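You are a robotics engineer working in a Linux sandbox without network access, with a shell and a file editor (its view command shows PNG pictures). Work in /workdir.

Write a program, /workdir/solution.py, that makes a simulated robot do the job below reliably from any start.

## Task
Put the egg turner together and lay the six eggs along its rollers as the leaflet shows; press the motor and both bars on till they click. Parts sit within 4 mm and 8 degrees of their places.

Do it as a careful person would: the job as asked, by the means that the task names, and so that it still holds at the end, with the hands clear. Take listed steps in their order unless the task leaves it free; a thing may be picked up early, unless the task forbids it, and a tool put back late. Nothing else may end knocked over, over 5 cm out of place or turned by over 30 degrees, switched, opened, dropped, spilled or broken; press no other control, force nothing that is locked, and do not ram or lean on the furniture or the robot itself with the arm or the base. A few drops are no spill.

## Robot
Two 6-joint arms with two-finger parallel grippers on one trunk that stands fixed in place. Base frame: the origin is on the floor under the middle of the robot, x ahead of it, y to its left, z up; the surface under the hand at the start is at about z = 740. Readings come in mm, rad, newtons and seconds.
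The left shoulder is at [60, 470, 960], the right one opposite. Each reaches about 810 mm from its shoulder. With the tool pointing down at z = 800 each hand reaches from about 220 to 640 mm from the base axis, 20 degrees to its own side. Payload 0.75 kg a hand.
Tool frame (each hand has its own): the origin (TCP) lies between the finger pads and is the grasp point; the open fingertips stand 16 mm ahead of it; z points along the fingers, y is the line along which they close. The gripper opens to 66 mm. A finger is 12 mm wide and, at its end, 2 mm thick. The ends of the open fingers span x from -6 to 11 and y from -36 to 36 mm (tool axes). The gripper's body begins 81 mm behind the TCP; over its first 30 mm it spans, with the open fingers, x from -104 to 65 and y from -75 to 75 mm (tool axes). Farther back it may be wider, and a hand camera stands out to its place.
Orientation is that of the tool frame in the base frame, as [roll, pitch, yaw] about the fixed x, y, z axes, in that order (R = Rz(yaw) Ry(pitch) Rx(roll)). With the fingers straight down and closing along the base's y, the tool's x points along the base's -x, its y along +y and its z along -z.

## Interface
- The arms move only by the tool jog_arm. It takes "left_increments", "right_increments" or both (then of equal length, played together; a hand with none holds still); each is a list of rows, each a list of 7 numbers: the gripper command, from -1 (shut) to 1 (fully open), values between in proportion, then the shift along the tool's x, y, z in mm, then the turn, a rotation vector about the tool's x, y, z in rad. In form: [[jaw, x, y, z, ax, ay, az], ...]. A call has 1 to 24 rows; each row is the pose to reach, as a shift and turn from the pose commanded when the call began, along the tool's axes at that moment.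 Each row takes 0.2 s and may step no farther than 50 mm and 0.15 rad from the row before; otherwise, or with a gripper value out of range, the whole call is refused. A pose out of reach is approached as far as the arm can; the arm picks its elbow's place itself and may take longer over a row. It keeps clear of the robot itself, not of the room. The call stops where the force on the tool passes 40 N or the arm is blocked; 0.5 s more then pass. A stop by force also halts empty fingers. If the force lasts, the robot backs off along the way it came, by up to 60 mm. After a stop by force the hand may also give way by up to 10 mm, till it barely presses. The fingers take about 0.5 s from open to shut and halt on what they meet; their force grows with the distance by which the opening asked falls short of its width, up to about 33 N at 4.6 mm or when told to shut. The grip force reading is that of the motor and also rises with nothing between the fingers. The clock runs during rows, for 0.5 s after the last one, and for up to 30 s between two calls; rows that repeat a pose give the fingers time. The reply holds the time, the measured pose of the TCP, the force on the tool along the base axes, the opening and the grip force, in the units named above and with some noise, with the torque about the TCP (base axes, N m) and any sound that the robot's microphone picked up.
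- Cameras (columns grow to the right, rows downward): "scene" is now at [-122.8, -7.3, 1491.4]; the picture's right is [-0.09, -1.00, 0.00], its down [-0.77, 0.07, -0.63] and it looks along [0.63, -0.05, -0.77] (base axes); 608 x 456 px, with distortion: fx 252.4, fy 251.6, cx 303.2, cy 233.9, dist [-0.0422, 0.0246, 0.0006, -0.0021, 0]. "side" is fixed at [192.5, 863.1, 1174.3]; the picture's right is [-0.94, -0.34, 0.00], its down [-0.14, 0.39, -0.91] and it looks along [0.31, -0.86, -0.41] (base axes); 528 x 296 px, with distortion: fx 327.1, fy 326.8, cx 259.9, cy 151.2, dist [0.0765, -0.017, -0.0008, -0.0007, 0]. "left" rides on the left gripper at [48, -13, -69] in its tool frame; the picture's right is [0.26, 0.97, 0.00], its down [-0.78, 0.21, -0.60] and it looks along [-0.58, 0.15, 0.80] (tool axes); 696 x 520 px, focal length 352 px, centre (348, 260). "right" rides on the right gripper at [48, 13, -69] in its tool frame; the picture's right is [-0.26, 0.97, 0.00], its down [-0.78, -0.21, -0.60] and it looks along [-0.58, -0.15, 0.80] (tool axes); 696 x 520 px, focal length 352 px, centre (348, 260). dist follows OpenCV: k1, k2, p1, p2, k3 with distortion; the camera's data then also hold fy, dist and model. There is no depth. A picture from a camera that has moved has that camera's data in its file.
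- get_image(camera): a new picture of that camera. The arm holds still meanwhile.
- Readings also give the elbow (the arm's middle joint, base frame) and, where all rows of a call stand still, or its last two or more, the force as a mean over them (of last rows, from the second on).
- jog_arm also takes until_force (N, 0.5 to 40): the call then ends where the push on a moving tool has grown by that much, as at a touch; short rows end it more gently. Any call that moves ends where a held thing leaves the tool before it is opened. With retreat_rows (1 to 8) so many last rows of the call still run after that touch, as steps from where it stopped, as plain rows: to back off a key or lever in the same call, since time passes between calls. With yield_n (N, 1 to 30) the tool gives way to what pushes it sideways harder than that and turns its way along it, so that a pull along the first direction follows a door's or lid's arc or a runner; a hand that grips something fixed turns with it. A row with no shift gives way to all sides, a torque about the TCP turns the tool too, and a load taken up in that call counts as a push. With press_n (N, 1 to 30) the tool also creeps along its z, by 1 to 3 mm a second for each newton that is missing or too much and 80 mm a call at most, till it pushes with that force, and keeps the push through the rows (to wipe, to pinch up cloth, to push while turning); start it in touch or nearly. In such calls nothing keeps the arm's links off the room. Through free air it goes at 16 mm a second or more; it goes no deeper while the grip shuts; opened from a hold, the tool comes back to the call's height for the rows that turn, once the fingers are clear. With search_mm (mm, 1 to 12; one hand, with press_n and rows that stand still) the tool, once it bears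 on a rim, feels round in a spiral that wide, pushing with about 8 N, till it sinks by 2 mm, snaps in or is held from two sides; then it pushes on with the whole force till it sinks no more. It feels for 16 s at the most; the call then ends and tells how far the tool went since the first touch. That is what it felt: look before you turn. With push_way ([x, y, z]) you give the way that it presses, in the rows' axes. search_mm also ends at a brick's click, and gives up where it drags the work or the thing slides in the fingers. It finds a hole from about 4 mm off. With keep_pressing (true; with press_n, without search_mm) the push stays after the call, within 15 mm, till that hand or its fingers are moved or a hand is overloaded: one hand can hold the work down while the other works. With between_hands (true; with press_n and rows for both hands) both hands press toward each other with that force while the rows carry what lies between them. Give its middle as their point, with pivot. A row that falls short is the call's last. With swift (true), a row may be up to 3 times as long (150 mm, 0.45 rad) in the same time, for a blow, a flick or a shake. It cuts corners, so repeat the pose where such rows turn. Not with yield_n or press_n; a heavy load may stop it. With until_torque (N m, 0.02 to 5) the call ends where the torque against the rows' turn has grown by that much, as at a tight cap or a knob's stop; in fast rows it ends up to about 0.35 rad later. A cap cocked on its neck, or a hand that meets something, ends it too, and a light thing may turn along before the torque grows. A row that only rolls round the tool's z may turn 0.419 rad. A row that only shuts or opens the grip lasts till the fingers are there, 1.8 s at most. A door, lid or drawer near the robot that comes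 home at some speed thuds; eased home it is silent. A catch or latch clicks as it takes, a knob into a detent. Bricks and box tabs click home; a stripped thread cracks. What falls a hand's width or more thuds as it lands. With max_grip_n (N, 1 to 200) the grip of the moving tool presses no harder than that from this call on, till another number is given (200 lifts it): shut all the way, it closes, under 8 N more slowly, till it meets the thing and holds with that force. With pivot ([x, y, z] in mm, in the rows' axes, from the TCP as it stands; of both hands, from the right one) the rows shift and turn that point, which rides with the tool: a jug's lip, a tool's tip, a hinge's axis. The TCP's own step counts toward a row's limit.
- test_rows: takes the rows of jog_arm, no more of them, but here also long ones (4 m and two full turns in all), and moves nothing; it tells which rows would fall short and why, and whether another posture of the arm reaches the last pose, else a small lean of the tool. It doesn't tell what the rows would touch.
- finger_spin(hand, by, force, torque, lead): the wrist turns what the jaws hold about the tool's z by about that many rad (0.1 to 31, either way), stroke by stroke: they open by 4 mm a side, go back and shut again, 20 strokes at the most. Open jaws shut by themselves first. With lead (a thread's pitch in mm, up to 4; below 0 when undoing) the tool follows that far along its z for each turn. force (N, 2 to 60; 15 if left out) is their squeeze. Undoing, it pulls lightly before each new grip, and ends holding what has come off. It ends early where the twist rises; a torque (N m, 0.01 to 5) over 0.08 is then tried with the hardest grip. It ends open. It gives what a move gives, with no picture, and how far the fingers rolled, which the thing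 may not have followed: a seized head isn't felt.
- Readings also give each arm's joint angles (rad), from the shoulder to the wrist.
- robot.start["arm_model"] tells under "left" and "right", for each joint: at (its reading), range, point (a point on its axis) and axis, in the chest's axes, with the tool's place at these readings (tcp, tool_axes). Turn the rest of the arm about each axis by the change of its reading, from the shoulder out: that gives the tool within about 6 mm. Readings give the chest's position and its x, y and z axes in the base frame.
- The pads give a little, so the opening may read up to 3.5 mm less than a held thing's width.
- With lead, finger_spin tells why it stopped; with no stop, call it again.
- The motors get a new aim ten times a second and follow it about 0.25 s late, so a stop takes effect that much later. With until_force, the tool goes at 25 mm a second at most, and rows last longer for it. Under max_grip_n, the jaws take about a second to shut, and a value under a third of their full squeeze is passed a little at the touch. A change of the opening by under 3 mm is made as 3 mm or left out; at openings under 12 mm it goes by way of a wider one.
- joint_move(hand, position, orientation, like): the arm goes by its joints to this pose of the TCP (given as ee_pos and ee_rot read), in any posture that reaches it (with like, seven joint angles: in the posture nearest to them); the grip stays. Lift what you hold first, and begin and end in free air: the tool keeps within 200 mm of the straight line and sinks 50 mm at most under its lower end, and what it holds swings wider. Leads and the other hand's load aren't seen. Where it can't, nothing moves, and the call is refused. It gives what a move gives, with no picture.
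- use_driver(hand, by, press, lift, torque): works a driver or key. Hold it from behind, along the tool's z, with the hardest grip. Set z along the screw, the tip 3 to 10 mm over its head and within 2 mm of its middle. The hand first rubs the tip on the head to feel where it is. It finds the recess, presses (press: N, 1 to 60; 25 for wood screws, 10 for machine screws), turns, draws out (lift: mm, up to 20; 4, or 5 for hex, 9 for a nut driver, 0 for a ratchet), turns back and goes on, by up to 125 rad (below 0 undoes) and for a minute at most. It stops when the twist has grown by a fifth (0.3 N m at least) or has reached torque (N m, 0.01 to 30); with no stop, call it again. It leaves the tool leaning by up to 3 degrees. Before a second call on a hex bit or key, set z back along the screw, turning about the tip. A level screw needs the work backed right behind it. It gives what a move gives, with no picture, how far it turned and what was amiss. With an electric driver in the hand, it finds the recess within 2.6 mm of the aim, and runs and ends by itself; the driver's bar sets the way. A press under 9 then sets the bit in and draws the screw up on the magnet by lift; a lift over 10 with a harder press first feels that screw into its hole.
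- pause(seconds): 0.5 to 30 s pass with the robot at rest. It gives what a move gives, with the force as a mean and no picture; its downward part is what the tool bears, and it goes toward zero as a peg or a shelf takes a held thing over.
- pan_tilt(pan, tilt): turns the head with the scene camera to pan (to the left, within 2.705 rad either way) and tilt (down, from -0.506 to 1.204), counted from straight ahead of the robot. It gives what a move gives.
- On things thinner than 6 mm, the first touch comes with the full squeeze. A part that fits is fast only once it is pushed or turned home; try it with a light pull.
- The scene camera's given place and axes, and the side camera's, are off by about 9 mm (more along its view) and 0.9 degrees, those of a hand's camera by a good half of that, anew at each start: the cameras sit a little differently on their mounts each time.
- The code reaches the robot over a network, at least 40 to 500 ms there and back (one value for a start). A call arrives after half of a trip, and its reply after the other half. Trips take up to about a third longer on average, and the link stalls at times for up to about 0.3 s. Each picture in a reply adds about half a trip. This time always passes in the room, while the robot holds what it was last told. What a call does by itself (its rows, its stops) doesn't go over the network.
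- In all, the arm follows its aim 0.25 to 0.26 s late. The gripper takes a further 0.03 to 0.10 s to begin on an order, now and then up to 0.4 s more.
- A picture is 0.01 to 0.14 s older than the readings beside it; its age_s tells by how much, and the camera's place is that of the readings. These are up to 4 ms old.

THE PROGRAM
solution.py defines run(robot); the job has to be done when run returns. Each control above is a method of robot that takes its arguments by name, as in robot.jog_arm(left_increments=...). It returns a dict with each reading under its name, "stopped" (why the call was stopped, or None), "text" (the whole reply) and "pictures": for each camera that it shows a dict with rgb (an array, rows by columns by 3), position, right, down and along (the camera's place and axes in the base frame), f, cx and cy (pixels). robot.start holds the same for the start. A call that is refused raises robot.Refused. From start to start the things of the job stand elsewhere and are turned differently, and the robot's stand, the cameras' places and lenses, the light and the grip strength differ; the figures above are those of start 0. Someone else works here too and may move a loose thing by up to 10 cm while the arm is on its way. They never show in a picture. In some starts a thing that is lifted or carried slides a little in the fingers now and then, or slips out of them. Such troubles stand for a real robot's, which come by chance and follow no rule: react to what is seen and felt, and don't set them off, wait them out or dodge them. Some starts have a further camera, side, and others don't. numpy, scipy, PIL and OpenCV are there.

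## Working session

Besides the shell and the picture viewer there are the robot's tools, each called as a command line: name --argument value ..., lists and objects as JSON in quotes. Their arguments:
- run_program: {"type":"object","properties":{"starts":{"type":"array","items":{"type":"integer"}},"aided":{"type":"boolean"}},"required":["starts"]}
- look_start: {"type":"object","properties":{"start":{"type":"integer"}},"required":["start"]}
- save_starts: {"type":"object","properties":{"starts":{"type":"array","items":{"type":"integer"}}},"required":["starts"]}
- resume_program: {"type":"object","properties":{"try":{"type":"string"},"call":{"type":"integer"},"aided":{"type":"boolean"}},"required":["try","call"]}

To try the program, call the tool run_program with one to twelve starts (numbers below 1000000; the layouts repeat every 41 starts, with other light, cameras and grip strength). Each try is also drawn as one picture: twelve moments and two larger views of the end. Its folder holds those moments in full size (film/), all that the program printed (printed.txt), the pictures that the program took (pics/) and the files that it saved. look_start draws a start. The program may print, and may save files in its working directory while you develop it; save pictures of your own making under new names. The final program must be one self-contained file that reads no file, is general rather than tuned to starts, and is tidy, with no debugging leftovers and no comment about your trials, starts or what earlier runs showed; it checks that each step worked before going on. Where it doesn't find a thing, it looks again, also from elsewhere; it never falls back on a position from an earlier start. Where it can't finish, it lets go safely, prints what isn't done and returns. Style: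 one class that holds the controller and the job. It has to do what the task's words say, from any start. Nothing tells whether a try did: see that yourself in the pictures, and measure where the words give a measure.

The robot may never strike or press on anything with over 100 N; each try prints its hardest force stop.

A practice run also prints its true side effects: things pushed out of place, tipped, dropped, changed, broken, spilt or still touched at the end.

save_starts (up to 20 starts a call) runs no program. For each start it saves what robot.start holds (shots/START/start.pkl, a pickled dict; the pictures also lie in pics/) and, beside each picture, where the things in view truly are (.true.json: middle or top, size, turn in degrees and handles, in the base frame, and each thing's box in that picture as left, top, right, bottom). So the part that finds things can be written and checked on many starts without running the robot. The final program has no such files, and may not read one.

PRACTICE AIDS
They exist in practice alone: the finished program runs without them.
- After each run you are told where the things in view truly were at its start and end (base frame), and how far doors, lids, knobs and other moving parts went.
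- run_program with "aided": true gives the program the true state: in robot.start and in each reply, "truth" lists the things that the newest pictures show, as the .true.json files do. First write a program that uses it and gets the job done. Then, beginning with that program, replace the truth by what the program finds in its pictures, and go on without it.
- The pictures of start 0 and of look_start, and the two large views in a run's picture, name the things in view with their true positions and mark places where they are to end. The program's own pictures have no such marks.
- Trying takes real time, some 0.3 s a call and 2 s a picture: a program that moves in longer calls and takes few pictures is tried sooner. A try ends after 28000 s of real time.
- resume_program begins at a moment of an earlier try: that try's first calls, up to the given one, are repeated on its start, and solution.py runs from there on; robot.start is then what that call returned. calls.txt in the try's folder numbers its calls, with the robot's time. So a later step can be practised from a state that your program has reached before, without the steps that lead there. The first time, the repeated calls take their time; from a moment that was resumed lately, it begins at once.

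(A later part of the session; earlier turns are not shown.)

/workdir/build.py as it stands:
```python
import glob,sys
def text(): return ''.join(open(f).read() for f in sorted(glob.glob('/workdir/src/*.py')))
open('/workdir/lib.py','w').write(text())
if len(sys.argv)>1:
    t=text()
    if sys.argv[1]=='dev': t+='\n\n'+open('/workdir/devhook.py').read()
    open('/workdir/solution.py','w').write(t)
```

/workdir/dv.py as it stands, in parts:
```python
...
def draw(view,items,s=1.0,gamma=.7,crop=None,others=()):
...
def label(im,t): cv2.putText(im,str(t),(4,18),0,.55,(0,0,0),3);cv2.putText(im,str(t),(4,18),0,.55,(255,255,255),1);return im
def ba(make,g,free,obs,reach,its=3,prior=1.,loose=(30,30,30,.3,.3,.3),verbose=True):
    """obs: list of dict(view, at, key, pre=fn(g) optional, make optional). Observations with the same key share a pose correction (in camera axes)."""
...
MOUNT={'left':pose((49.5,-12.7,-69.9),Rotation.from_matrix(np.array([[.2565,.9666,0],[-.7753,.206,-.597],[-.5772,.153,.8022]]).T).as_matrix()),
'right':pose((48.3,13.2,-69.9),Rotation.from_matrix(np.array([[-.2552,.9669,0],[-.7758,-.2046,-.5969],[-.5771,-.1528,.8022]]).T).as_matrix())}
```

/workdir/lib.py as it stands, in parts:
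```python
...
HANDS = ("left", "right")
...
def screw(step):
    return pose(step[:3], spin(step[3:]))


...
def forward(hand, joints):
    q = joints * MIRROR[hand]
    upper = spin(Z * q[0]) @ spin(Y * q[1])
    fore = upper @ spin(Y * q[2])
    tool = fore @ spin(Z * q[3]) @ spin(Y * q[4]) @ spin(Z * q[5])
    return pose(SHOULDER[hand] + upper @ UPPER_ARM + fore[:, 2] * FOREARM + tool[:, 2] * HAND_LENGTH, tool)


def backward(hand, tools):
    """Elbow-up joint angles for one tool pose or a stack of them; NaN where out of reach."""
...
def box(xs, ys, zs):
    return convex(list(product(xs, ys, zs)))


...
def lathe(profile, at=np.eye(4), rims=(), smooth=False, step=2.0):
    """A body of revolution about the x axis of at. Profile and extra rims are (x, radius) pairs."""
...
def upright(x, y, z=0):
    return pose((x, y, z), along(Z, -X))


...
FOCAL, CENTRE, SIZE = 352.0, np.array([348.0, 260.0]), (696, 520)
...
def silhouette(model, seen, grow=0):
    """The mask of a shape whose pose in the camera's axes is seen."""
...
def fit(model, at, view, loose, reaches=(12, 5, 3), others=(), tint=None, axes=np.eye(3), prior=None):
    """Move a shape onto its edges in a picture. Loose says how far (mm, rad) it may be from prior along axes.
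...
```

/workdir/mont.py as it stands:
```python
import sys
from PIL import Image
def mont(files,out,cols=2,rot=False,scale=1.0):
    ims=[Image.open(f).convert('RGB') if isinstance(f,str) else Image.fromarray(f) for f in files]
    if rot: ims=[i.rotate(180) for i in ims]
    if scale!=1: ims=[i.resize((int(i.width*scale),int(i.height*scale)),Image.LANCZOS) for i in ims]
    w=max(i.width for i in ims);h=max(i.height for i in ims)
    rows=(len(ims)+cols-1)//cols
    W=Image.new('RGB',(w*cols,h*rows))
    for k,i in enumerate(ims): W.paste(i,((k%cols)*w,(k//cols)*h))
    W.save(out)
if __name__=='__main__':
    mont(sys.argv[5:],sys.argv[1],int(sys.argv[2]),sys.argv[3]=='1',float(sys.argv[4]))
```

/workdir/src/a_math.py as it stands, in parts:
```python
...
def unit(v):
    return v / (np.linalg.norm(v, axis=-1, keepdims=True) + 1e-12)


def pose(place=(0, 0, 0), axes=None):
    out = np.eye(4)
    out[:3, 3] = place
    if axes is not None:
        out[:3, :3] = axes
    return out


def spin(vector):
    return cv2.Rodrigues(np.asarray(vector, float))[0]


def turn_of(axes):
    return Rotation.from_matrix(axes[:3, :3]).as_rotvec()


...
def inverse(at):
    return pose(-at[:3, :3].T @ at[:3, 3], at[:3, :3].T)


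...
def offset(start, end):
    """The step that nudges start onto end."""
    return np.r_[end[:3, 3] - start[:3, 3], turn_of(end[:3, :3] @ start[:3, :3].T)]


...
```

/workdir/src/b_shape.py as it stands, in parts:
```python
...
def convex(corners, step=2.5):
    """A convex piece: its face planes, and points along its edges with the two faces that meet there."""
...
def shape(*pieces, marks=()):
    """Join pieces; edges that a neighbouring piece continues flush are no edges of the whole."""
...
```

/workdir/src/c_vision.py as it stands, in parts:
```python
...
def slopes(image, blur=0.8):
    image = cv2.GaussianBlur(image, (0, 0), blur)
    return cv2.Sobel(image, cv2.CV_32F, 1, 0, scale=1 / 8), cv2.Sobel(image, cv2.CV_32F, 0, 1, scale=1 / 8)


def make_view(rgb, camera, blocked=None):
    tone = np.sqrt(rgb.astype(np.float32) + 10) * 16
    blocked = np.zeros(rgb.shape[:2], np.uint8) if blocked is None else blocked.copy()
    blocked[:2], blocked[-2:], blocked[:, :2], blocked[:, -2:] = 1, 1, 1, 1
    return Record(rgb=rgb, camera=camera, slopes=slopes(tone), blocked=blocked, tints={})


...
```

View /workdir/v/a.png

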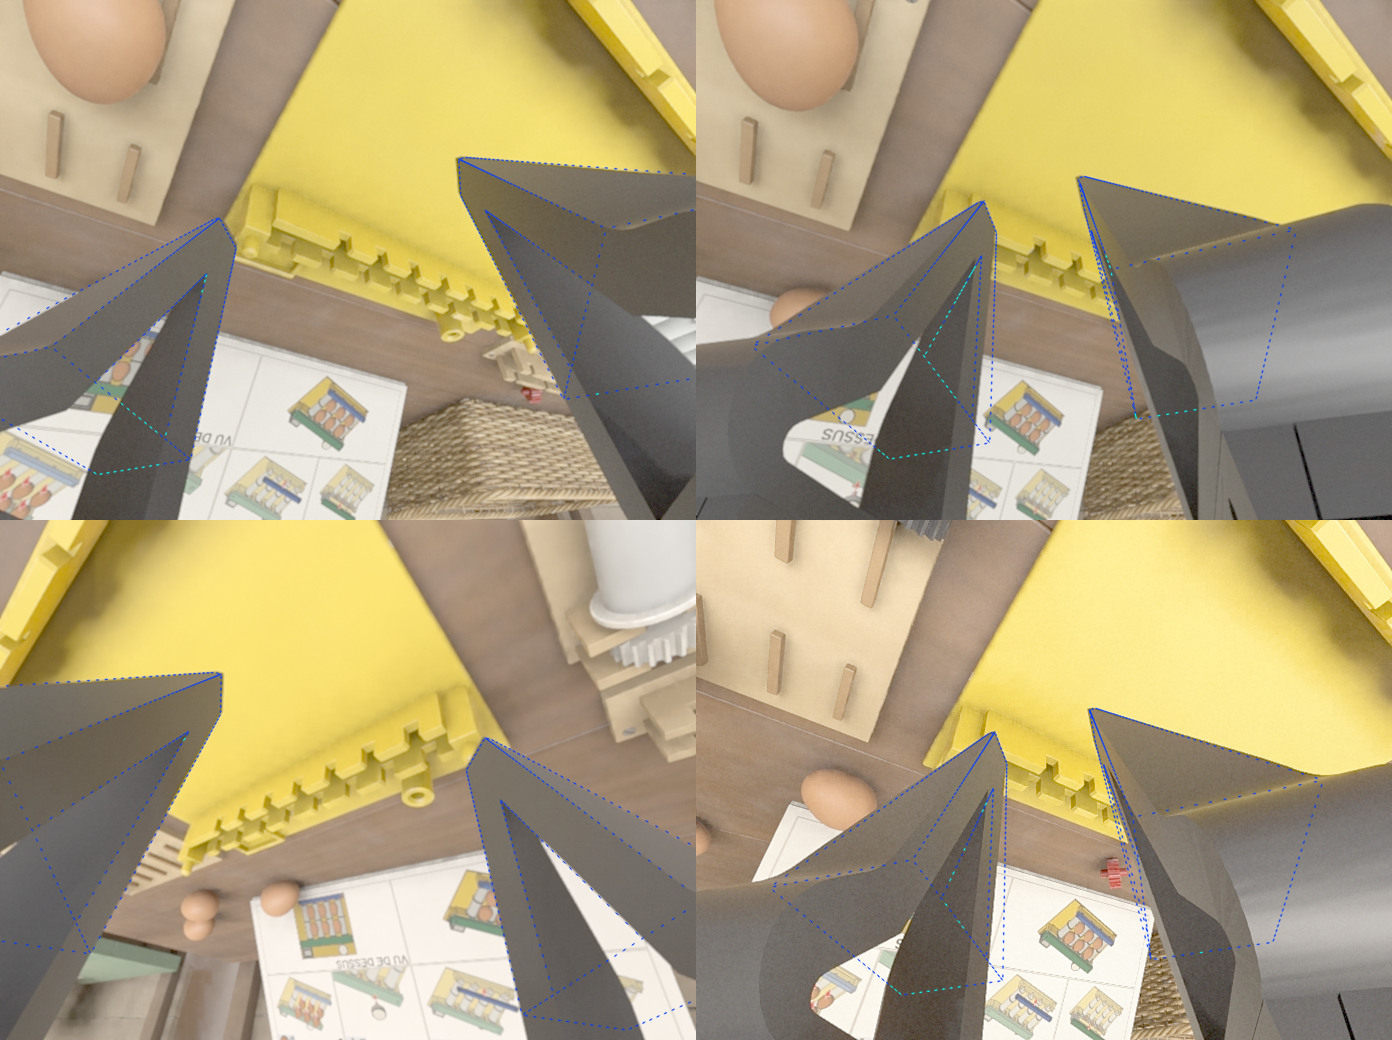

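```bash
cd /workdir && cat > fing2.py <<'E'
from dv import *
def seg(a,b,n=16):
    a,b=np.array(a,float),np.array(b,float);return np.array([(a+(b-a)*(i+.5)/n,unit(b-a)) for i in range(n)])
def make(g,w):
    g=Record(**g);P=[];M=[]
    for s in(-1,1):
        y=w/2*g.k+g.y0;yi=y+g.yi;yj=y+g.yj
        c=[(g.x0,s*y,16),(g.x1,s*y,16),(g.x0,s*(y+g.t0),16),(g.x1,s*(y+g.t0),16),(g.x2,s*yi,-38),(g.x3,s*yj,-38),(g.x2,s*(y+g.t1),-38),(g.x3,s*(y+g.t1),-38)]
        p=convex(c,1.5);p.edges=p.edges[:0];P.append(p)
        ya=y+(g.yi+g.yj)/2*(16-g.za)/54
        M+=[seg((g.xa,s*ya,g.za),(g.xb,s*yi,-38),24),seg((g.xa,s*ya,g.za),(g.xc,s*yj,-38),24),seg(c[0],c[1],20),seg(c[1],c[3],3),seg(c[0],c[4],40),seg(c[1],c[5],40),seg(c[3],c[7],40)]
    return shape(*P,marks=M)
if __name__=='__main__':
  g,A=pickle.load(open('fing1.pkl','rb'));A=dict(A);g.update(k=1,y0=0,yi=0,yj=0)
  obs=[]
  for st in(0,4):
    s,l=pickle.load(open(f'runs/006_start{st}/survey.pkl','rb'))
    for x in s:
        if x['tag']=='grip' and x['read'][x['hand']+'_grip_width']>10:
            k=f"s{st}{x['hand']}"
            obs.append(dict(view=make_view(x['pic']['rgb'],MOUNT[x['hand']]),at=A[k],key=k,arg=x['read'][x['hand']+'_grip_width']))
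  for reach in(14,10,8,5,5,3,3,3): g=ba(make,g,[k for k in g if k not in('k',)],obs,reach,loose=(3,3,3,.02,.02,.02))
  for k in sorted({o['key'] for o in obs}):
    o=[o for o in obs if o['key']==k][0];print(k,offset(o['view'].camera,inverse(o['at'])@o['view'].camera)*[1,1,1,57,57,57])
  mont([draw(o['view'],[(make(g,o['arg']),o['at'])],gamma=.45,s=2)[200:800,300:1100] for o in (obs[0],obs[3],obs[4],obs[15])],'v/a.png',2)
  pickle.dump((g,[(o['key'],o['at']) for o in obs]),open('fing2.pkl','wb'))
E
time python fing2.py
```

```text
14 0.689 {'x0': -0.67, 'x1': 9.84, 'x2': -12.15, 'x3': 25.18, 't0': 0.34, 't1': 22.31, 'xa': 5.54, 'za': -5.13, 'xb': -2.62, 'xc': 16.17, 'y0': 0.38, 'yi': 3.06, 'yj': 2.62}
10 0.937 {'x0': 0.92, 'x1': 11.24, 'x2': -14.06, 'x3': 25.34, 't0': 1.18, 't1': 25.68, 'xa': 5.81, 'za': -2.58, 'xb': -4.24, 'xc': 15.83, 'y0': 0.02, 'yi': 4.95, 'yj': 4.95}
8 0.951 {'x0': 1.98, 'x1': 12.14, 'x2': -14.85, 'x3': 24.77, 't0': 1.42, 't1': 26.35, 'xa': 6.36, 'za': -2.12, 'xb': -4.93, 'xc': 15.04, 'y0': -0.03, 'yi': 5.28, 'yj': 5.59}
5 0.952 {'x0': 2.83, 'x1': 12.88, 'x2': -15.42, 'x3': 24.18, 't0': 1.58, 't1': 26.21, 'xa': 6.78, 'za': -1.77, 'xb': -5.5, 'xc': 14.46, 'y0': -0.03, 'yi': 5.33, 'yj': 5.63}
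5 0.954 {'x0': 3.33, 'x1': 13.37, 'x2': -15.83, 'x3': 23.85, 't0': 1.57, 't1': 26.13, 'xa': 7.04, 'za': -1.72, 'xb': -5.88, 'xc': 14.18, 'y0': -0.04, 'yi': 5.36, 'yj': 5.61}
3 0.954 {'x0': 3.73, 'x1': 13.75, 'x2': -16.13, 'x3': 23.56, 't0': 1.58, 't1': 26.05, 'xa': 7.25, 'za': -1.59, 'xb': -6.16, 'xc': 13.9, 'y0': -0.02, 'yi': 5.36, 'yj': 5.59}
3 0.954 {'x0': 3.99, 'x1': 14.02, 'x2': -16.35, 'x3': 23.38, 't0': 1.57, 't1': 26.01, 'xa': 7.38, 'za': -1.56, 'xb': -6.37, 'xc': 13.75, 'y0': -0.02, 'yi': 5.37, 'yj': 5.59}
3 0.954 {'x0': 4.17, 'x1': 14.19, 'x2': -16.5, 'x3': 23.27, 't0': 1.56, 't1': 25.99, 'xa': 7.47, 'za': -1.55, 'xb': -6.51, 'xc': 13.65, 'y0': -0.02, 'yi': 5.39, 'yj': 5.58}
s0left [-1.64  0.21  4.9  -0.07  1.13  0.17]
s0right [ 2.69  1.81 -3.44  0.    1.4   0.26]
s4left [ 7.44  2.22 -9.14 -0.36  1.23 -0.34]
s4right [ 6.04 -0.65 -1.42  0.18  1.33 -0.13]
real	0m10.968s
user	0m10.760s
sys	0m0.386s
```

View /workdir/v/a.png

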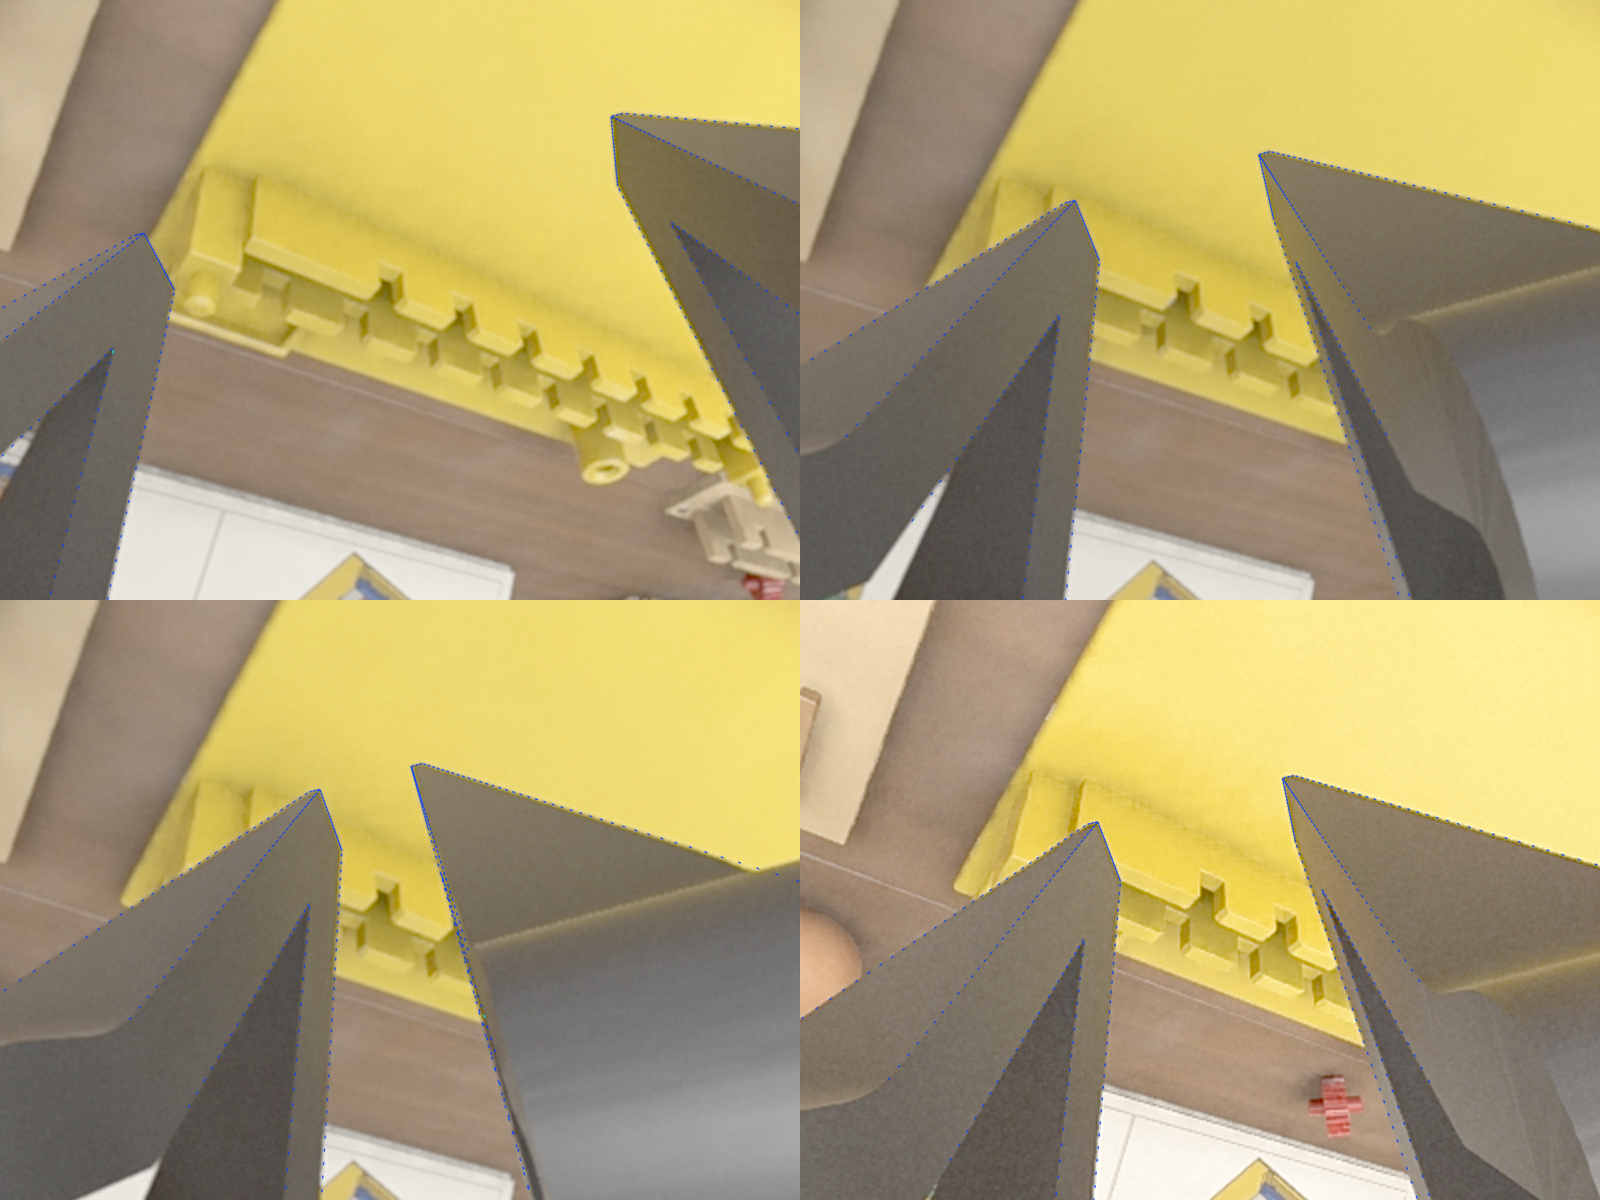

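```bash
cd /workdir && cat > fing3.py <<'E'
from fing2 import *
g,A=pickle.load(open('fing2.pkl','rb'));m=make(g,66.1)
def dark(v):
    im=v.rgb.astype(np.float32);t=np.exp(-(im.max(2)/55)**2)*150
    return slopes(t,1.5)
R=[];bad=[]
for i in range(40):
    d=pickle.load(open(f'shots/{i}/start.pkl','rb'))
    for h in HANDS:
        v=make_view(d['pictures'][h]['rgb'],MOUNT[h]);p=inverse(pose(axes=spin(Y*.02)))@pose((-3,0,2))
        r=fit(m,p,v,(5,5,5,.02,.02,.02),(40,20,10),tint=dark(v));r=fit(m,r.at,v,(5,5,5,.03,.03,.03),(10,5,3),prior=p)
        e=offset(MOUNT[h],inverse(r.at)@MOUNT[h])*[1,1,1,57.3,57.3,57.3];print(i,h,round(r.score,2),e)
        if r.score>.8:R.append((h,e,inverse(r.at)))
for h in HANDS:
    E=np.array([e for a,e,_ in R if a==h]);print(h,len(E),E.mean(0),E.std(0))
    T=[t for a,e,t in R if a==h];print(np.mean([t[:3,3] for t in T],0),np.degrees(np.mean([turn_of(t) for t in T],0)))
pickle.dump(R,open('fing3.pkl','wb'))
E
time python fing3.py | tail -34
```

```text
25 left 0.96 [-1.51  3.95  4.89 -0.17  1.61  0.05]
25 right 0.96 [-1.73 -4.39  1.16  0.01  1.34 -0.  ]
26 left 0.97 [ 6.19 -2.01 -1.77  0.11  1.57  0.14]
26 right 0.99 [-2.02 -2.33  2.59  0.35  1.21  0.35]
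27 left 0.97 [ 4.94 -1.15  0.32  0.28  1.51 -0.2 ]
27 right 0.97 [-1.36  1.06  6.98 -0.69  0.89 -0.06]
28 left 0.98 [ 2.29 -0.54 -1.63 -0.07  1.14  0.09]
28 right 0.96 [ 2.59  3.54 -0.25  0.17  1.44  0.08]
29 left 0.95 [-2.2  -4.21 -0.74  0.22  1.48 -0.18]
29 right 0.98 [ 4.27  2.14 -5.27 -0.38  1.73  0.1 ]
30 left 0.98 [-6.82  2.94  1.61  0.34  1.35 -0.09]
30 right 0.98 [ 4.6  -0.27  6.31  0.2   1.18  0.2 ]
31 left 0.97 [ 9.39  0.78 -3.66  0.42  1.69 -0.04]
31 right 0.98 [ 2.57  1.67  3.36 -0.53  1.07  0.17]
32 left 0.97 [ 4.14 -4.1   0.09  0.13  1.75  0.3 ]
32 right 0.93 [-7.55  1.83  3.02  0.34  1.   -0.38]
33 left 0.97 [ 2.68 -4.61 -1.73  0.08  1.63 -0.45]
33 right 0.47 [ -1.12   4.59 -12.02   0.92   2.21  -0.1 ]
34 left 0.97 [ 7.06  0.66 -5.49  0.39  1.15  0.43]
34 right 0.47 [  8.55  -1.46 -22.24  -0.23   1.12   0.24]
35 left 0.95 [ 0.65  0.19  7.38  0.06  1.14 -0.44]
35 right 0.96 [-3.32  1.04 12.19 -0.1   1.52  0.2 ]
36 left 0.97 [ 1.88 -6.19 -7.03 -0.06  0.72  0.42]
36 right 0.97 [ 4.56 -0.12 -2.7   0.09  1.29 -0.58]
37 left 0.96 [-2.53 -0.82 -1.65 -0.01  1.39 -0.05]
37 right 0.96 [-0.38 -0.03 -0.5  -0.16  1.23 -0.05]
38 left 0.97 [-3.57 -4.2   6.48  0.52  1.13  0.43]
38 right 0.97 [ 3.7   2.29  1.88  0.18  1.36 -0.32]
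39 left 0.96 [ 5.27  0.35 -4.52  0.24  1.03  0.14]
39 right 0.98 [ 2.81  0.5   7.94 -0.32  1.17 -0.05]
left 40 [ 0.71 -0.16  0.64  0.09  1.44  0.02] [4.38 3.4  5.41 0.25 0.3  0.32]
[ 2.48 -0.28  1.88] [0.09 1.44 0.02]
right 38 [ 2.84 -0.88  0.42 -0.14  1.29  0.  ] [4.08 2.55 5.88 0.35 0.25 0.29]
[ 4.42 -0.71  1.51] [-0.14  1.29  0.  ]
real	0m3.813s
user	0m3.830s
sys	0m0.137s
```

```bash
cd /workdir
cat > fr1.py <<'E'
from dv import *
G=dict(px=115.3,py=132.2,pz=7.8,n0=-106.2,n1=-100.2,i0=45,i1=51,o0=65.2,o1=71.2,wy=115,zw=36.3,zs=24.5,hw=4.4,hm=4.4,y0=-70,d=28,ym=-98,
 nx=-104,na=-91.1,nb=119.1,pa=7.3,pay=7.3,zn=36.4,fx=58.15,fy=122.3,pb=8,pby=7,zf=44.4,pr=4,pl=11.5,ch=1.6,tx=95,ty=74,tR=10,tr=4.3,tz=34.2,kx0=71.7,kx1=113.4,ky0=-128.2,ky1=-71.6,kt=3.9,kz=14,cx=0,cy=0)
def frame(g):
    g=Record(**g);P=[box((-g.px+g.cx,g.px+g.cx),(-g.py+g.cy,g.py+g.cy),(0,g.pz))]
    ys=[g.y0+g.d*k for k in range(7)]
    for xs,ends,slots in(((g.n0,g.n1),(g.na,g.nb),ys[::2]),((g.i0,g.i1),(-g.wy,g.wy),ys),((g.o0,g.o1),(-g.wy,g.wy),[g.ym]+ys)):
        P.append(box(xs,ends,(g.pz,g.zs)))
        cuts=[ends[0]]+[y+s*(g.hm if y==g.ym else g.hw) for y in slots for s in(-1,1)]+[ends[1]]
        P+=[box(xs,cuts[k:k+2],(g.zs,g.zw)) for k in range(0,len(cuts),2)]
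    for x,y,a,b,z in[(g.nx,g.na,g.pa,g.pay,g.zn),(g.nx,g.nb,g.pa,g.pay,g.zn),(g.fx,-g.fy,g.pb,g.pby,g.zf),(g.fx,g.fy,g.pb,g.pby,g.zf)]:
        P+=[box((x-a,x+a),(y-b,y+b),(g.pz,z)),lathe([(0,g.pr),(g.pl-g.ch,g.pr),(g.pl,g.pr-g.ch)],upright(x,y,z))]
    P.append(lathe([(g.pz,g.tR),(g.tz,g.tR)],upright(g.tx,g.ty),rims=[(g.tz,g.tr)]))
    P+=[box((g.kx0,g.kx1),y,(g.pz,g.kz)) for y in((g.ky0,g.ky0+g.kt),(g.ky1-g.kt,g.ky1))]+[box(x,(g.ky0,g.ky1),(g.pz,g.kz)) for x in((g.kx0,g.kx0+g.kt),(g.kx1-g.kt,g.kx1))]
    return shape(*P)
import fing2
fg,FA=pickle.load(open('fing2.pkl','rb'));FA=dict(FA)
def fmask(w,at,mount):
    m=fing2.make(fg,w)
    m.hulls=m.hulls+[np.array(list(product((-25,38),(s*w/2,s*(w/2+34)),(-38,-85))),float) for s in(-1,1)]
    return silhouette(m,inverse(mount)@at,4)
def yellow(rgb):
    r,g,b=np.moveaxis(cv2.GaussianBlur(rgb.astype(np.float32),(0,0),1),2,0)
    return np.clip(((g-b)/(g+10)-.42)/.15,0,1)*np.clip((g/(r+1)-.55)/.1,0,1)*np.clip((r/(g+1)-.8)/.1,0,1)
TM=pose((3.45,0,1.7),spin(Y*np.radians(1.37)))
def cam(h,x,q,mount): return forward(h,q+x[:6])@mount@screw(x[6:12])
if __name__=='__main__':
  m=frame(G);print(len(m.lines),len(m.solids.faces));out={};ims=[]
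  for st in(0,4):
    s,l=pickle.load(open(f'runs/006_start{st}/survey.pkl','rb'))
    for h in HANDS:
        at=FA[f's{st}{h}'];mount=inverse(TM)@inverse(at)@MOUNT[h];mask=fmask(66.1,at,MOUNT[h])
        x=np.zeros(18);x[12:15]=(474.5,0,740);D=[];t0=time.time()
        for n,o in enumerate([o for o in s if o['hand']==h and o['tag'] in('cal','ramp')]):
            rd=o['read'];q=backward(h,pose(rd[h+'_ee_pos'],Rotation.from_euler('xyz',rd[h+'_ee_rot']).as_matrix()))
            v=make_view(o['pic']['rgb'],cam(h,x,q,mount),mask);F=screw(x[12:]);yl=yellow(v.rgb)*(1-mask)
            if n==0:
                k,lab,stt,cen=cv2.connectedComponentsWithStats((yl>.5).astype(np.uint8));j=1+stt[1:,4].argmax()
                ray=v.camera[:3,:3]@np.r_[(cen[j]-CENTRE)/FOCAL,1];F[:3,3]=v.camera[:3,3]+ray*(750-v.camera[2,3])/ray[2]-[0,0,10]
            r=fit(m,F,v,(20,20,15,.1,.1,.1) if n<4 else(5,5,5,.02,.02,.02),(80,60,40,20,10) if n<4 else (20,10),tint=slopes(yl*100,1.5))
            r=fit(m,r.at,v,(10,10,10,.05,.05,.05),(8,4,3))
            if r.score>.5:D.append((q,inverse(v.camera)@r.at,o,v))
            def res(x):
                F=screw(x[12:]);return np.r_[np.concatenate([offset(cam(h,x,q,mount),F@inverse(S))*[1,1,1,200,200,200] for q,S,_,_ in D]),x[:6]/.06,x[6:9]/1,x[9:12]/.005,(x[12]-474.5)/10,(x[14]-740)/.1,x[15:17]/.001,x[17]/.02]
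            if D and(n<8 or n==39):x=least_squares(res,x,loss='soft_l1',x_scale='jac').x
            if n in(0,3,30):ims.append(label(draw(v,[(m,r.at)]),(st,h,n,round(r.score,2))))
            print(n,round(r.score,2),r.count,offset(F,r.at)*[1,1,1,57,57,57]) if r.score<.6 else 0
        print(st,h,np.degrees(x[:6]),x[6:9],np.degrees(x[9:12]),x[12:15],np.degrees(x[15:]),time.time()-t0)
        E=np.array([offset(cam(h,x,q,mount),screw(x[12:])@inverse(S))*[1,1,1,57,57,57] for q,S,_,_ in D]);print(len(D),E.std(0),np.abs(E).max(0))
        out[st,h]=(x,mount,mask,[(q,S,o['cmd'],o['tag'],o['pic']['rgb']) for q,S,o,v in D])
  pickle.dump(out,open('fr1.pkl','wb'));mont(ims,'v/a.png',3,scale=.85)
E
time python fr1.py
```

```text
3433 43
2 0.41 861 [-19.87  11.47  16.43   3.66  -2.07   2.19]
0 left [-0.82 -0.01 -0.12  2.35 -2.41 -4.66] [-0.69  1.56  1.7 ] [ 0.05 -0.03  0.05] [474.86  -1.85 740.  ] [-0.13  0.1  -0.1 ] 2.9459738731384277
39 [0.94 0.66 0.76 0.11 0.18 0.11] [4.82 3.22 3.43 0.27 0.37 0.46]
0 right [-1.17 -0.14 -0.21  2.32  0.15 -0.88] [0.63 1.11 2.11] [ 0.08  0.01 -0.05] [470.32  -0.84 740.  ] [ 0.   -0.01 -0.29] 2.532644033432007
40 [0.75 0.58 0.88 0.11 0.12 0.09] [2.76 2.38 3.45 0.41 0.29 0.31]
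4 left [-0.92  0.02 -0.08  1.49  0.41  0.7 ] [-1.28  1.63  1.47] [0.13 0.05 0.1 ] [468.5  -98.62 740.  ] [-0.11  0.2   0.36] 2.6300129890441895
40 [1.98 0.69 2.68 0.23 0.41 0.14] [11.39  1.84 13.6   0.97  1.76  0.52]
4 right [-0.24  0.22 -0.43 -0.35 -0.21  2.24] [0.49 1.19 1.65] [ 0.05 -0.09 -0.09] [ 470.89 -102.23  740.  ] [-0.02 -0.   -0.17] 2.6410555839538574
40 [0.96 0.76 1.13 0.18 0.18 0.11] [3.87 3.61 4.77 0.99 0.71 0.52]
real	0m13.314s
user	0m12.628s
sys	0m0.856s
```

View /workdir/v/a.png

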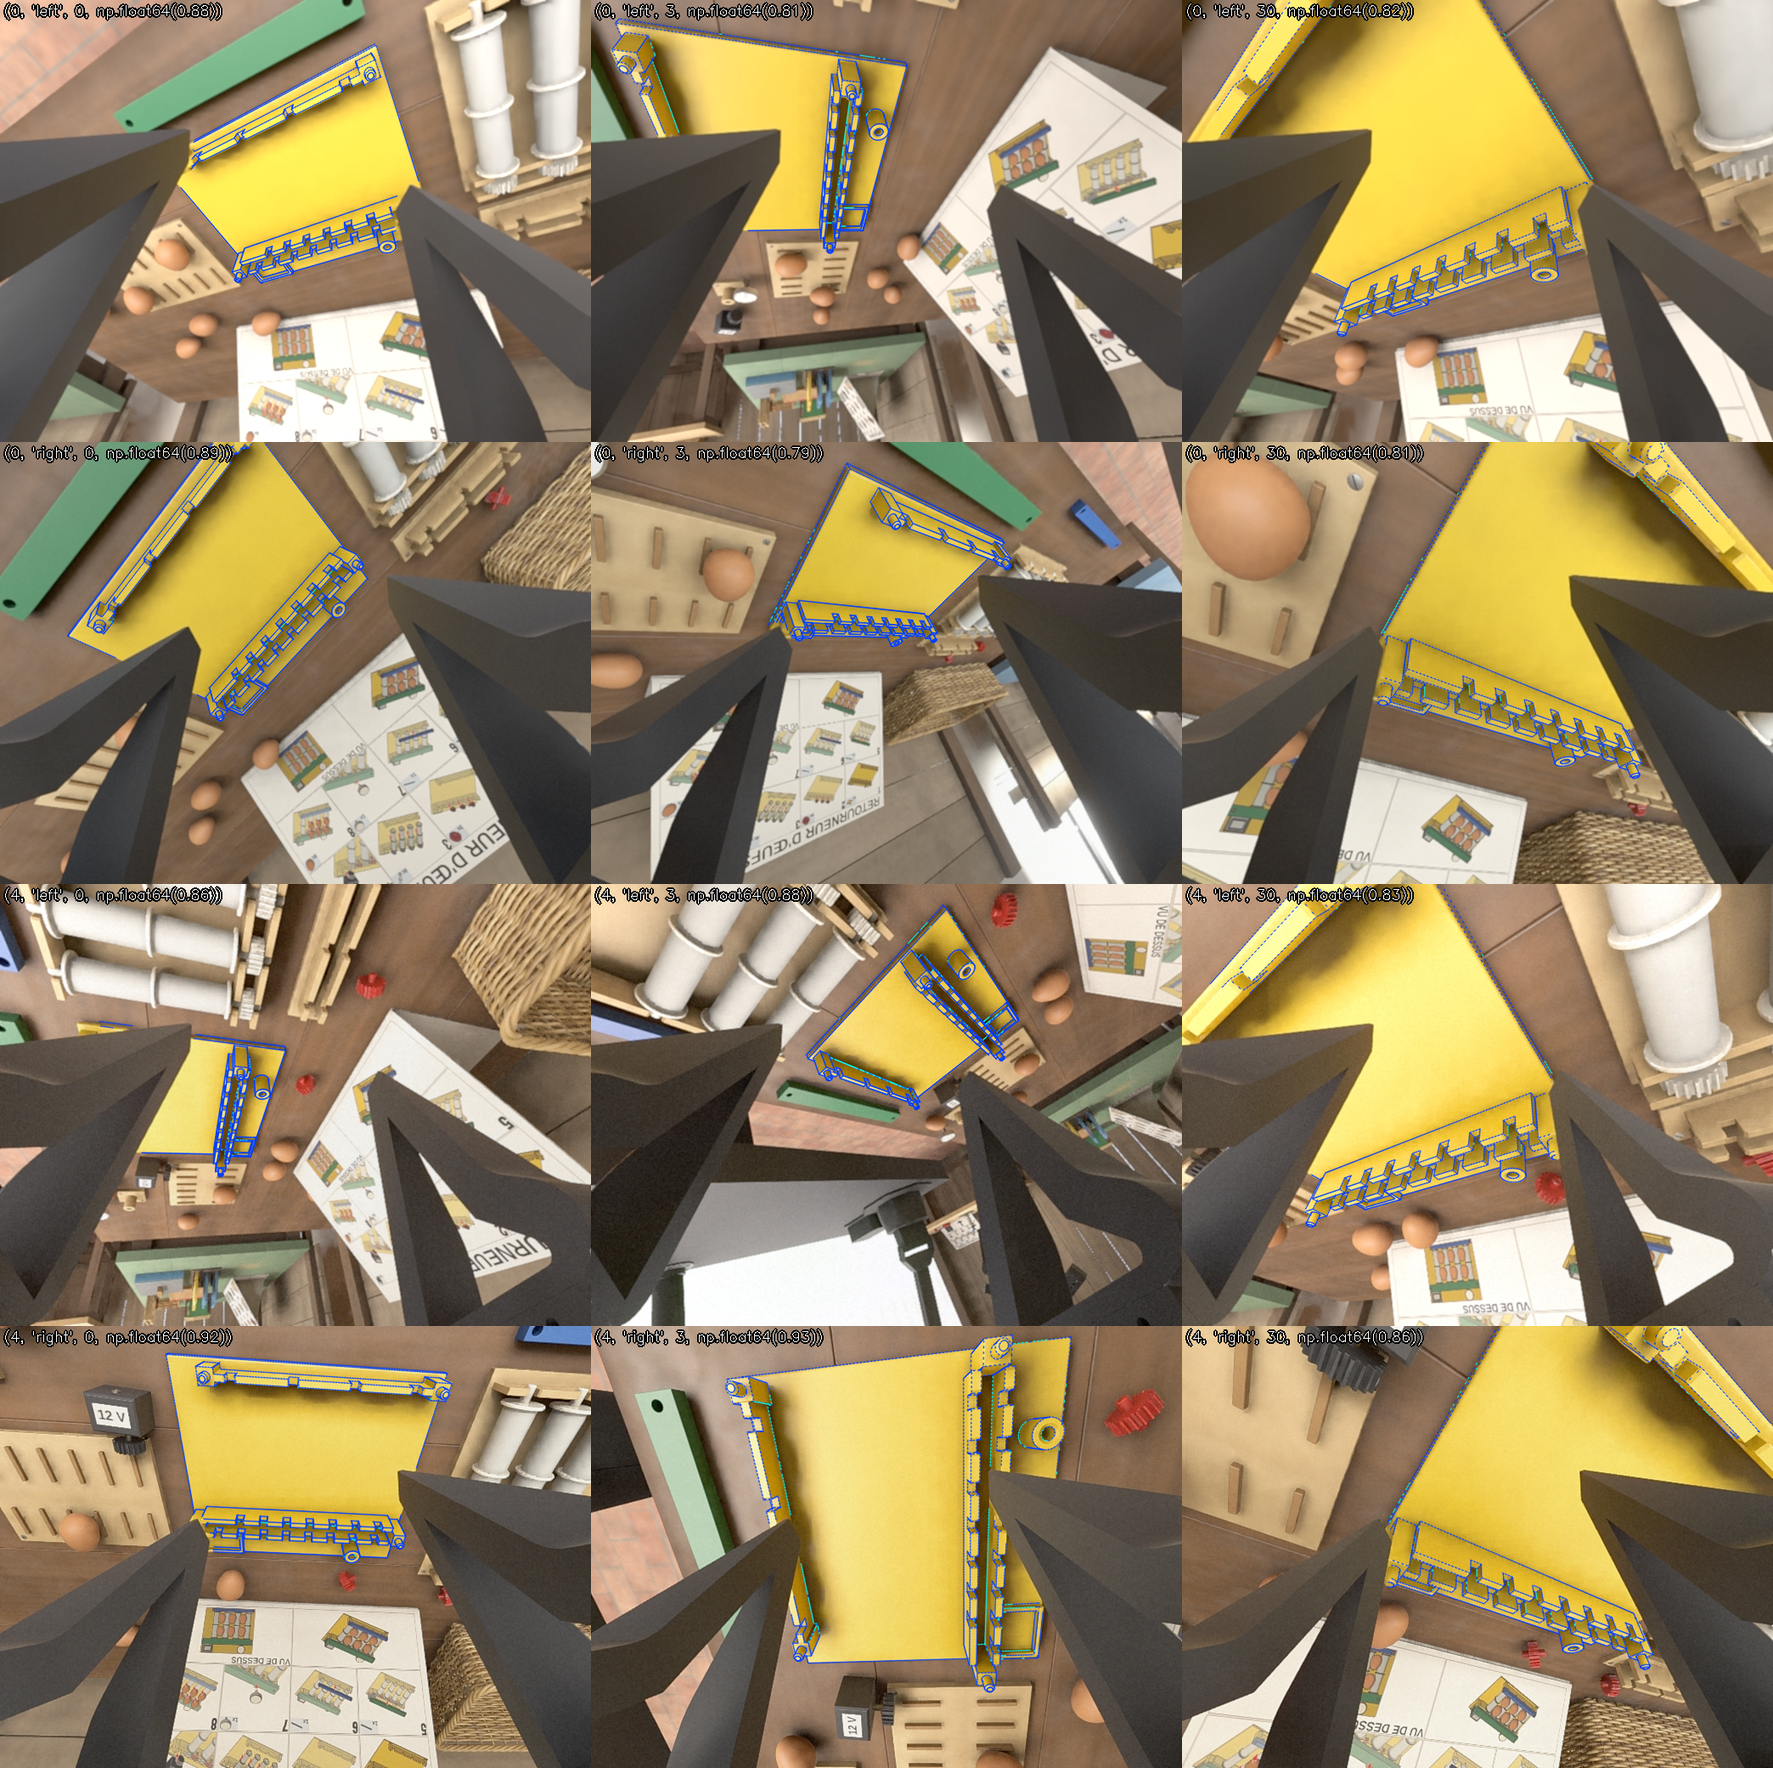

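```bash
cd /workdir && cat > fr2.py <<'E'
from fr1 import *
out=pickle.load(open('fr1.pkl','rb'));obs=[]
for (st,h),(x,mount,mask,D) in out.items():
    for n,(q,S,cmd,tag,rgb) in enumerate(D):
        if tag=='cal' and np.linalg.norm(S[:3,3])<340:
            v=make_view(rgb,cam(h,x,q,mount),mask);obs.append(dict(view=v,at=fit(frame(G),screw(x[12:]),v,(2,2,2,.01,.01,.01),(4,3)).at,key=(st,h,n)))
print(len(obs));g=dict(G)
for reach in (4,3,3): g=ba(frame,g,[k for k in g if k not in('fx','fy','zw','y0')],obs,reach,prior=3,loose=(3,3,3,.02,.02,.02))
pickle.dump(g,open('fr2.pkl','wb'))
m=frame(g);R={}
for (st,h),(x,mount,mask,D) in out.items():
    R[st,h]=[]
    for q,S,cmd,tag,rgb in D:
        v=make_view(rgb,cam(h,x,q,mount),mask);r=fit(m,screw(x[12:]),v,(3,3,3,.02,.02,.02),(5,3,3));R[st,h].append((q,v.camera,r,backward(h,pose(*cmd)),tag))
pickle.dump(R,open('fr2b.pkl','wb'))
E
time python fr2.py; cat > fr3.py <<'E'
from fr1 import *
out=pickle.load(open('fr1.pkl','rb'));R=pickle.load(open('fr2b.pkl','rb'))
for key,D in R.items():
    h=key[1];x0,mount,_,_=out[key]
    def errs(x,y):
        E=[];prev=None
        for q,C,r,qc,tag in D:
            T=forward(h,q);rad=np.linalg.norm(T[:2,3]-SHOULDER[h][:2])
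            grav=np.array([0,(rad-500)/500,np.sin(q[1]+q[2])-.8,0,0,0])
            qq=q+y[1:7]*np.clip((q-qc-[0,.025,.003,0,0,0])/.003,-1,1)*.001+grav*np.r_[0,y[7:9],0,0,0]*.01
            S=inverse(C)@r.at;S[:3,3]*=1+y[0]
            E.append((cam(h,x,qq,mount)@S,r))
        return E
    for free in([],[0],[0,7,8],list(range(9))):
        def un(z):
            y=np.zeros(9);y[free]=z[18:];return z[:18],y
        def res(z):
            x,y=un(z);F=screw(x[12:])
            return np.r_[np.concatenate([np.linalg.cholesky(np.linalg.inv(np.linalg.inv(r.information)+np.diag([.1,.1,.1,.0007,.0007,.0007])**2)).T@offset(F,a) for a,r in errs(x,y)]),x[:6]/.06,x[6:9]/2,x[9:12]/.005,(x[14]-740)/.1,x[15:17]/.0001,x[17]/.02]
        o=least_squares(res,np.r_[x0,np.zeros(len(free))],loss='soft_l1',x_scale='jac');x,y=un(o.x)
        E=np.array([offset(screw(x[12:]),a)*[1,1,1,57,57,57] for a,r in errs(x,y)])
        print(key,round(o.cost),np.degrees(x[:6]),x[6:9],x[12:14],'scale%.4f'%y[0],y[1:],E.std(0))
E
python fr3.py
```

```text
37
4 0.851 {'px': 115.11, 'py': 132.22, 'pz': 8.45, 'n0': -106.19, 'n1': -99.98, 'i0': 45.33, 'i1': 51.69, 'o0': 65.42, 'o1': 71.61, 'wy': 115.17, 'zs': 24.58, 'hw': 4.44, 'hm': 4.55, 'd': 28.03, 'ym': -98.09, 'nx': -104.17, 'na': -91.13, 'nb': 119.26, 'pa': 7.74, 'pay': 6.86, 'zn': 36.9, 'pb': 7.75, 'pby': 7.03, 'zf': 44.9, 'pr': 3.7, 'pl': 10.32, 'ch': 0.64, 'tx': 95.19, 'ty': 74.19, 'tR': 9.91, 'tr': 4.08, 'tz': 34.43, 'kx0': 71.81, 'kx1': 113.85, 'ky0': -127.45, 'ky1': -71.75, 'kt': 3.69, 'kz': 14.01, 'cx': 0.11, 'cy': 0.14}
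3 0.86 {'px': 115.1, 'py': 132.22, 'pz': 8.54, 'n0': -106.21, 'n1': -99.98, 'i0': 45.33, 'i1': 51.69, 'o0': 65.42, 'o1': 71.62, 'wy': 115.18, 'zs': 24.56, 'hw': 4.45, 'hm': 4.51, 'd': 28.03, 'ym': -98.12, 'nx': -104.16, 'na': -91.12, 'nb': 119.27, 'pa': 7.78, 'pay': 6.88, 'zn': 36.92, 'pb': 7.75, 'pby': 7.03, 'zf': 44.96, 'pr': 3.72, 'pl': 9.7, 'ch': -0.06, 'tx': 95.19, 'ty': 74.18, 'tR': 9.92, 'tr': 4.1, 'tz': 34.45, 'kx0': 71.81, 'kx1': 113.78, 'ky0': -127.02, 'ky1': -71.73, 'kt': 3.78, 'kz': 14.18, 'cx': 0.03, 'cy': 0.12}
3 0.863 {'px': 115.1, 'py': 132.22, 'pz': 8.56, 'n0': -106.22, 'n1': -99.99, 'i0': 45.32, 'i1': 51.69, 'o0': 65.41, 'o1': 71.61, 'wy': 115.19, 'zs': 24.56, 'hw': 4.45, 'hm': 4.52, 'd': 28.03, 'ym': -98.12, 'nx': -104.15, 'na': -91.12, 'nb': 119.27, 'pa': 7.77, 'pay': 6.88, 'zn': 36.95, 'pb': 7.75, 'pby': 7.03, 'zf': 44.97, 'pr': 3.73, 'pl': 9.67, 'ch': -0.1, 'tx': 95.18, 'ty': 74.18, 'tR': 9.92, 'tr': 4.11, 'tz': 34.45, 'kx0': 71.4, 'kx1': 113.78, 'ky0': -126.32, 'ky1': -71.66, 'kt': 3.92, 'kz': 14.25, 'cx': -0.01, 'cy': 0.12}
(0, 'left') 136 [-1.02 -0.02 -0.02  2.34 -2.45 -4.68] [-0.81  0.97  1.57] [475.91   0.09] scale0.0000 [0. 0. 0. 0. 0. 0. 0. 0.] [0.28 0.42 0.39 0.06 0.18 0.07]
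(0, 'left') 129 [-0.93 -0.02 -0.02  2.34 -2.43 -4.67] [-0.87  1.02  1.9 ] [475.08  -0.4 ] scale-0.0023 [0. 0. 0. 0. 0. 0. 0. 0.] [0.29 0.43 0.4  0.06 0.18 0.08]
(0, 'left') 125 [-1.03 -0.19  0.15  2.35 -2.47 -4.69] [-0.87  1.04  2.39] [475.6    0.59] scale-0.0035 [ 0.    0.    0.    0.    0.    0.    0.42 -0.08] [0.3  0.44 0.4  0.07 0.18 0.07]
(0, 'left') 114 [-1.08 -0.15  0.12  2.36 -2.45 -4.7 ] [-0.87  1.19  2.05] [475.95   0.98] scale-0.0034 [ 0.06 -0.15 -0.15 -0.46 -0.18  0.19  0.36 -0.08] [0.28 0.43 0.38 0.07 0.17 0.07]
(0, 'right') 121 [-0.89 -0.11 -0.14  2.24  0.09 -0.76] [0.57 0.8  1.46] [467.85   0.45] scale0.0000 [0. 0. 0. 0. 0. 0. 0. 0.] [0.34 0.35 0.58 0.1  0.11 0.1 ]
(0, 'right') 107 [-0.81 -0.09 -0.12  2.23  0.08 -0.74] [0.62 0.96 1.92] [467.14   0.56] scale-0.0035 [0. 0. 0. 0. 0. 0. 0. 0.] [0.34 0.41 0.46 0.1  0.11 0.1 ]
(0, 'right') 102 [-0.85 -0.08 -0.15  2.26  0.1  -0.76] [0.68 1.15 1.79] [467.63   0.77] scale-0.0021 [ 0.    0.    0.    0.    0.    0.   -0.01 -0.51] [0.34 0.39 0.45 0.1  0.11 0.1 ]
(0, 'right') 89 [-0.79 -0.11 -0.1   2.25  0.1  -0.73] [0.76 1.14 1.73] [467.15   1.14] scale-0.0017 [-0.15 -0.12 -0.22 -0.21 -0.29  0.38  0.07 -0.65] [0.33 0.39 0.45 0.1  0.11 0.1 ]
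(4, 'left') 137 [-0.18  0.1  -0.14  1.4   0.48  0.66] [-0.81  1.1   0.53] [ 461.37 -102.66] scale0.0000 [0. 0. 0. 0. 0. 0. 0. 0.] [0.3  0.39 0.41 0.09 0.21 0.06]
(4, 'left') 125 [ 0.07  0.12 -0.14  1.4   0.49  0.65] [-0.85  1.21  1.02] [ 458.79 -104.  ] scale-0.0034 [0. 0. 0. 0. 0. 0. 0. 0.] [0.3  0.42 0.36 0.09 0.21 0.06]
(4, 'left') 114 [-0.02 -0.11  0.1   1.41  0.43  0.67] [-1.02  0.99  1.81] [ 459.6  -103.66] scale-0.0028 [ 0.    0.    0.    0.    0.    0.    0.56 -0.55] [0.26 0.4  0.37 0.09 0.18 0.06]
(4, 'left') 103 [-0.13 -0.1   0.1   1.41  0.42  0.67] [-1.04  1.05  1.7 ] [ 460.62 -102.88] scale-0.0028 [-0.   -0.05 -0.14 -0.31 -0.52  0.36  0.52 -0.51] [0.24 0.38 0.36 0.09 0.19 0.06]
(4, 'right') 135 [ 0.88  0.06 -0.19 -0.31 -0.3   2.33] [0.85 0.64 1.59] [462.51 -94.63] scale0.0000 [0. 0. 0. 0. 0. 0. 0. 0.] [0.56 0.4  0.66 0.09 0.1  0.08]
(4, 'right') 112 [ 0.79  0.09 -0.17 -0.33 -0.32  2.37] [1.05 0.82 2.24] [463.07 -95.5 ] scale-0.0041 [0. 0. 0. 0. 0. 0. 0. 0.] [0.47 0.34 0.5  0.09 0.1  0.08]
(4, 'right') 111 [ 0.74  0.06 -0.13 -0.32 -0.32  2.37] [1.05 0.82 2.3 ] [463.25 -95.91] scale-0.0041 [ 0.    0.    0.    0.    0.    0.    0.15 -0.09] [0.49 0.33 0.46 0.09 0.1  0.08]
(4, 'right') 101 [ 0.79  0.07 -0.14 -0.32 -0.3   2.36] [1.06 0.76 2.4 ] [462.96 -95.54] scale-0.0043 [-0.17 -0.11 -0.24  0.08 -0.23 -0.31  0.17 -0.15] [0.48 0.32 0.46 0.09 0.1  0.08]
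real	0m20.698s
user	0m21.233s
sys	0m0.404s
```

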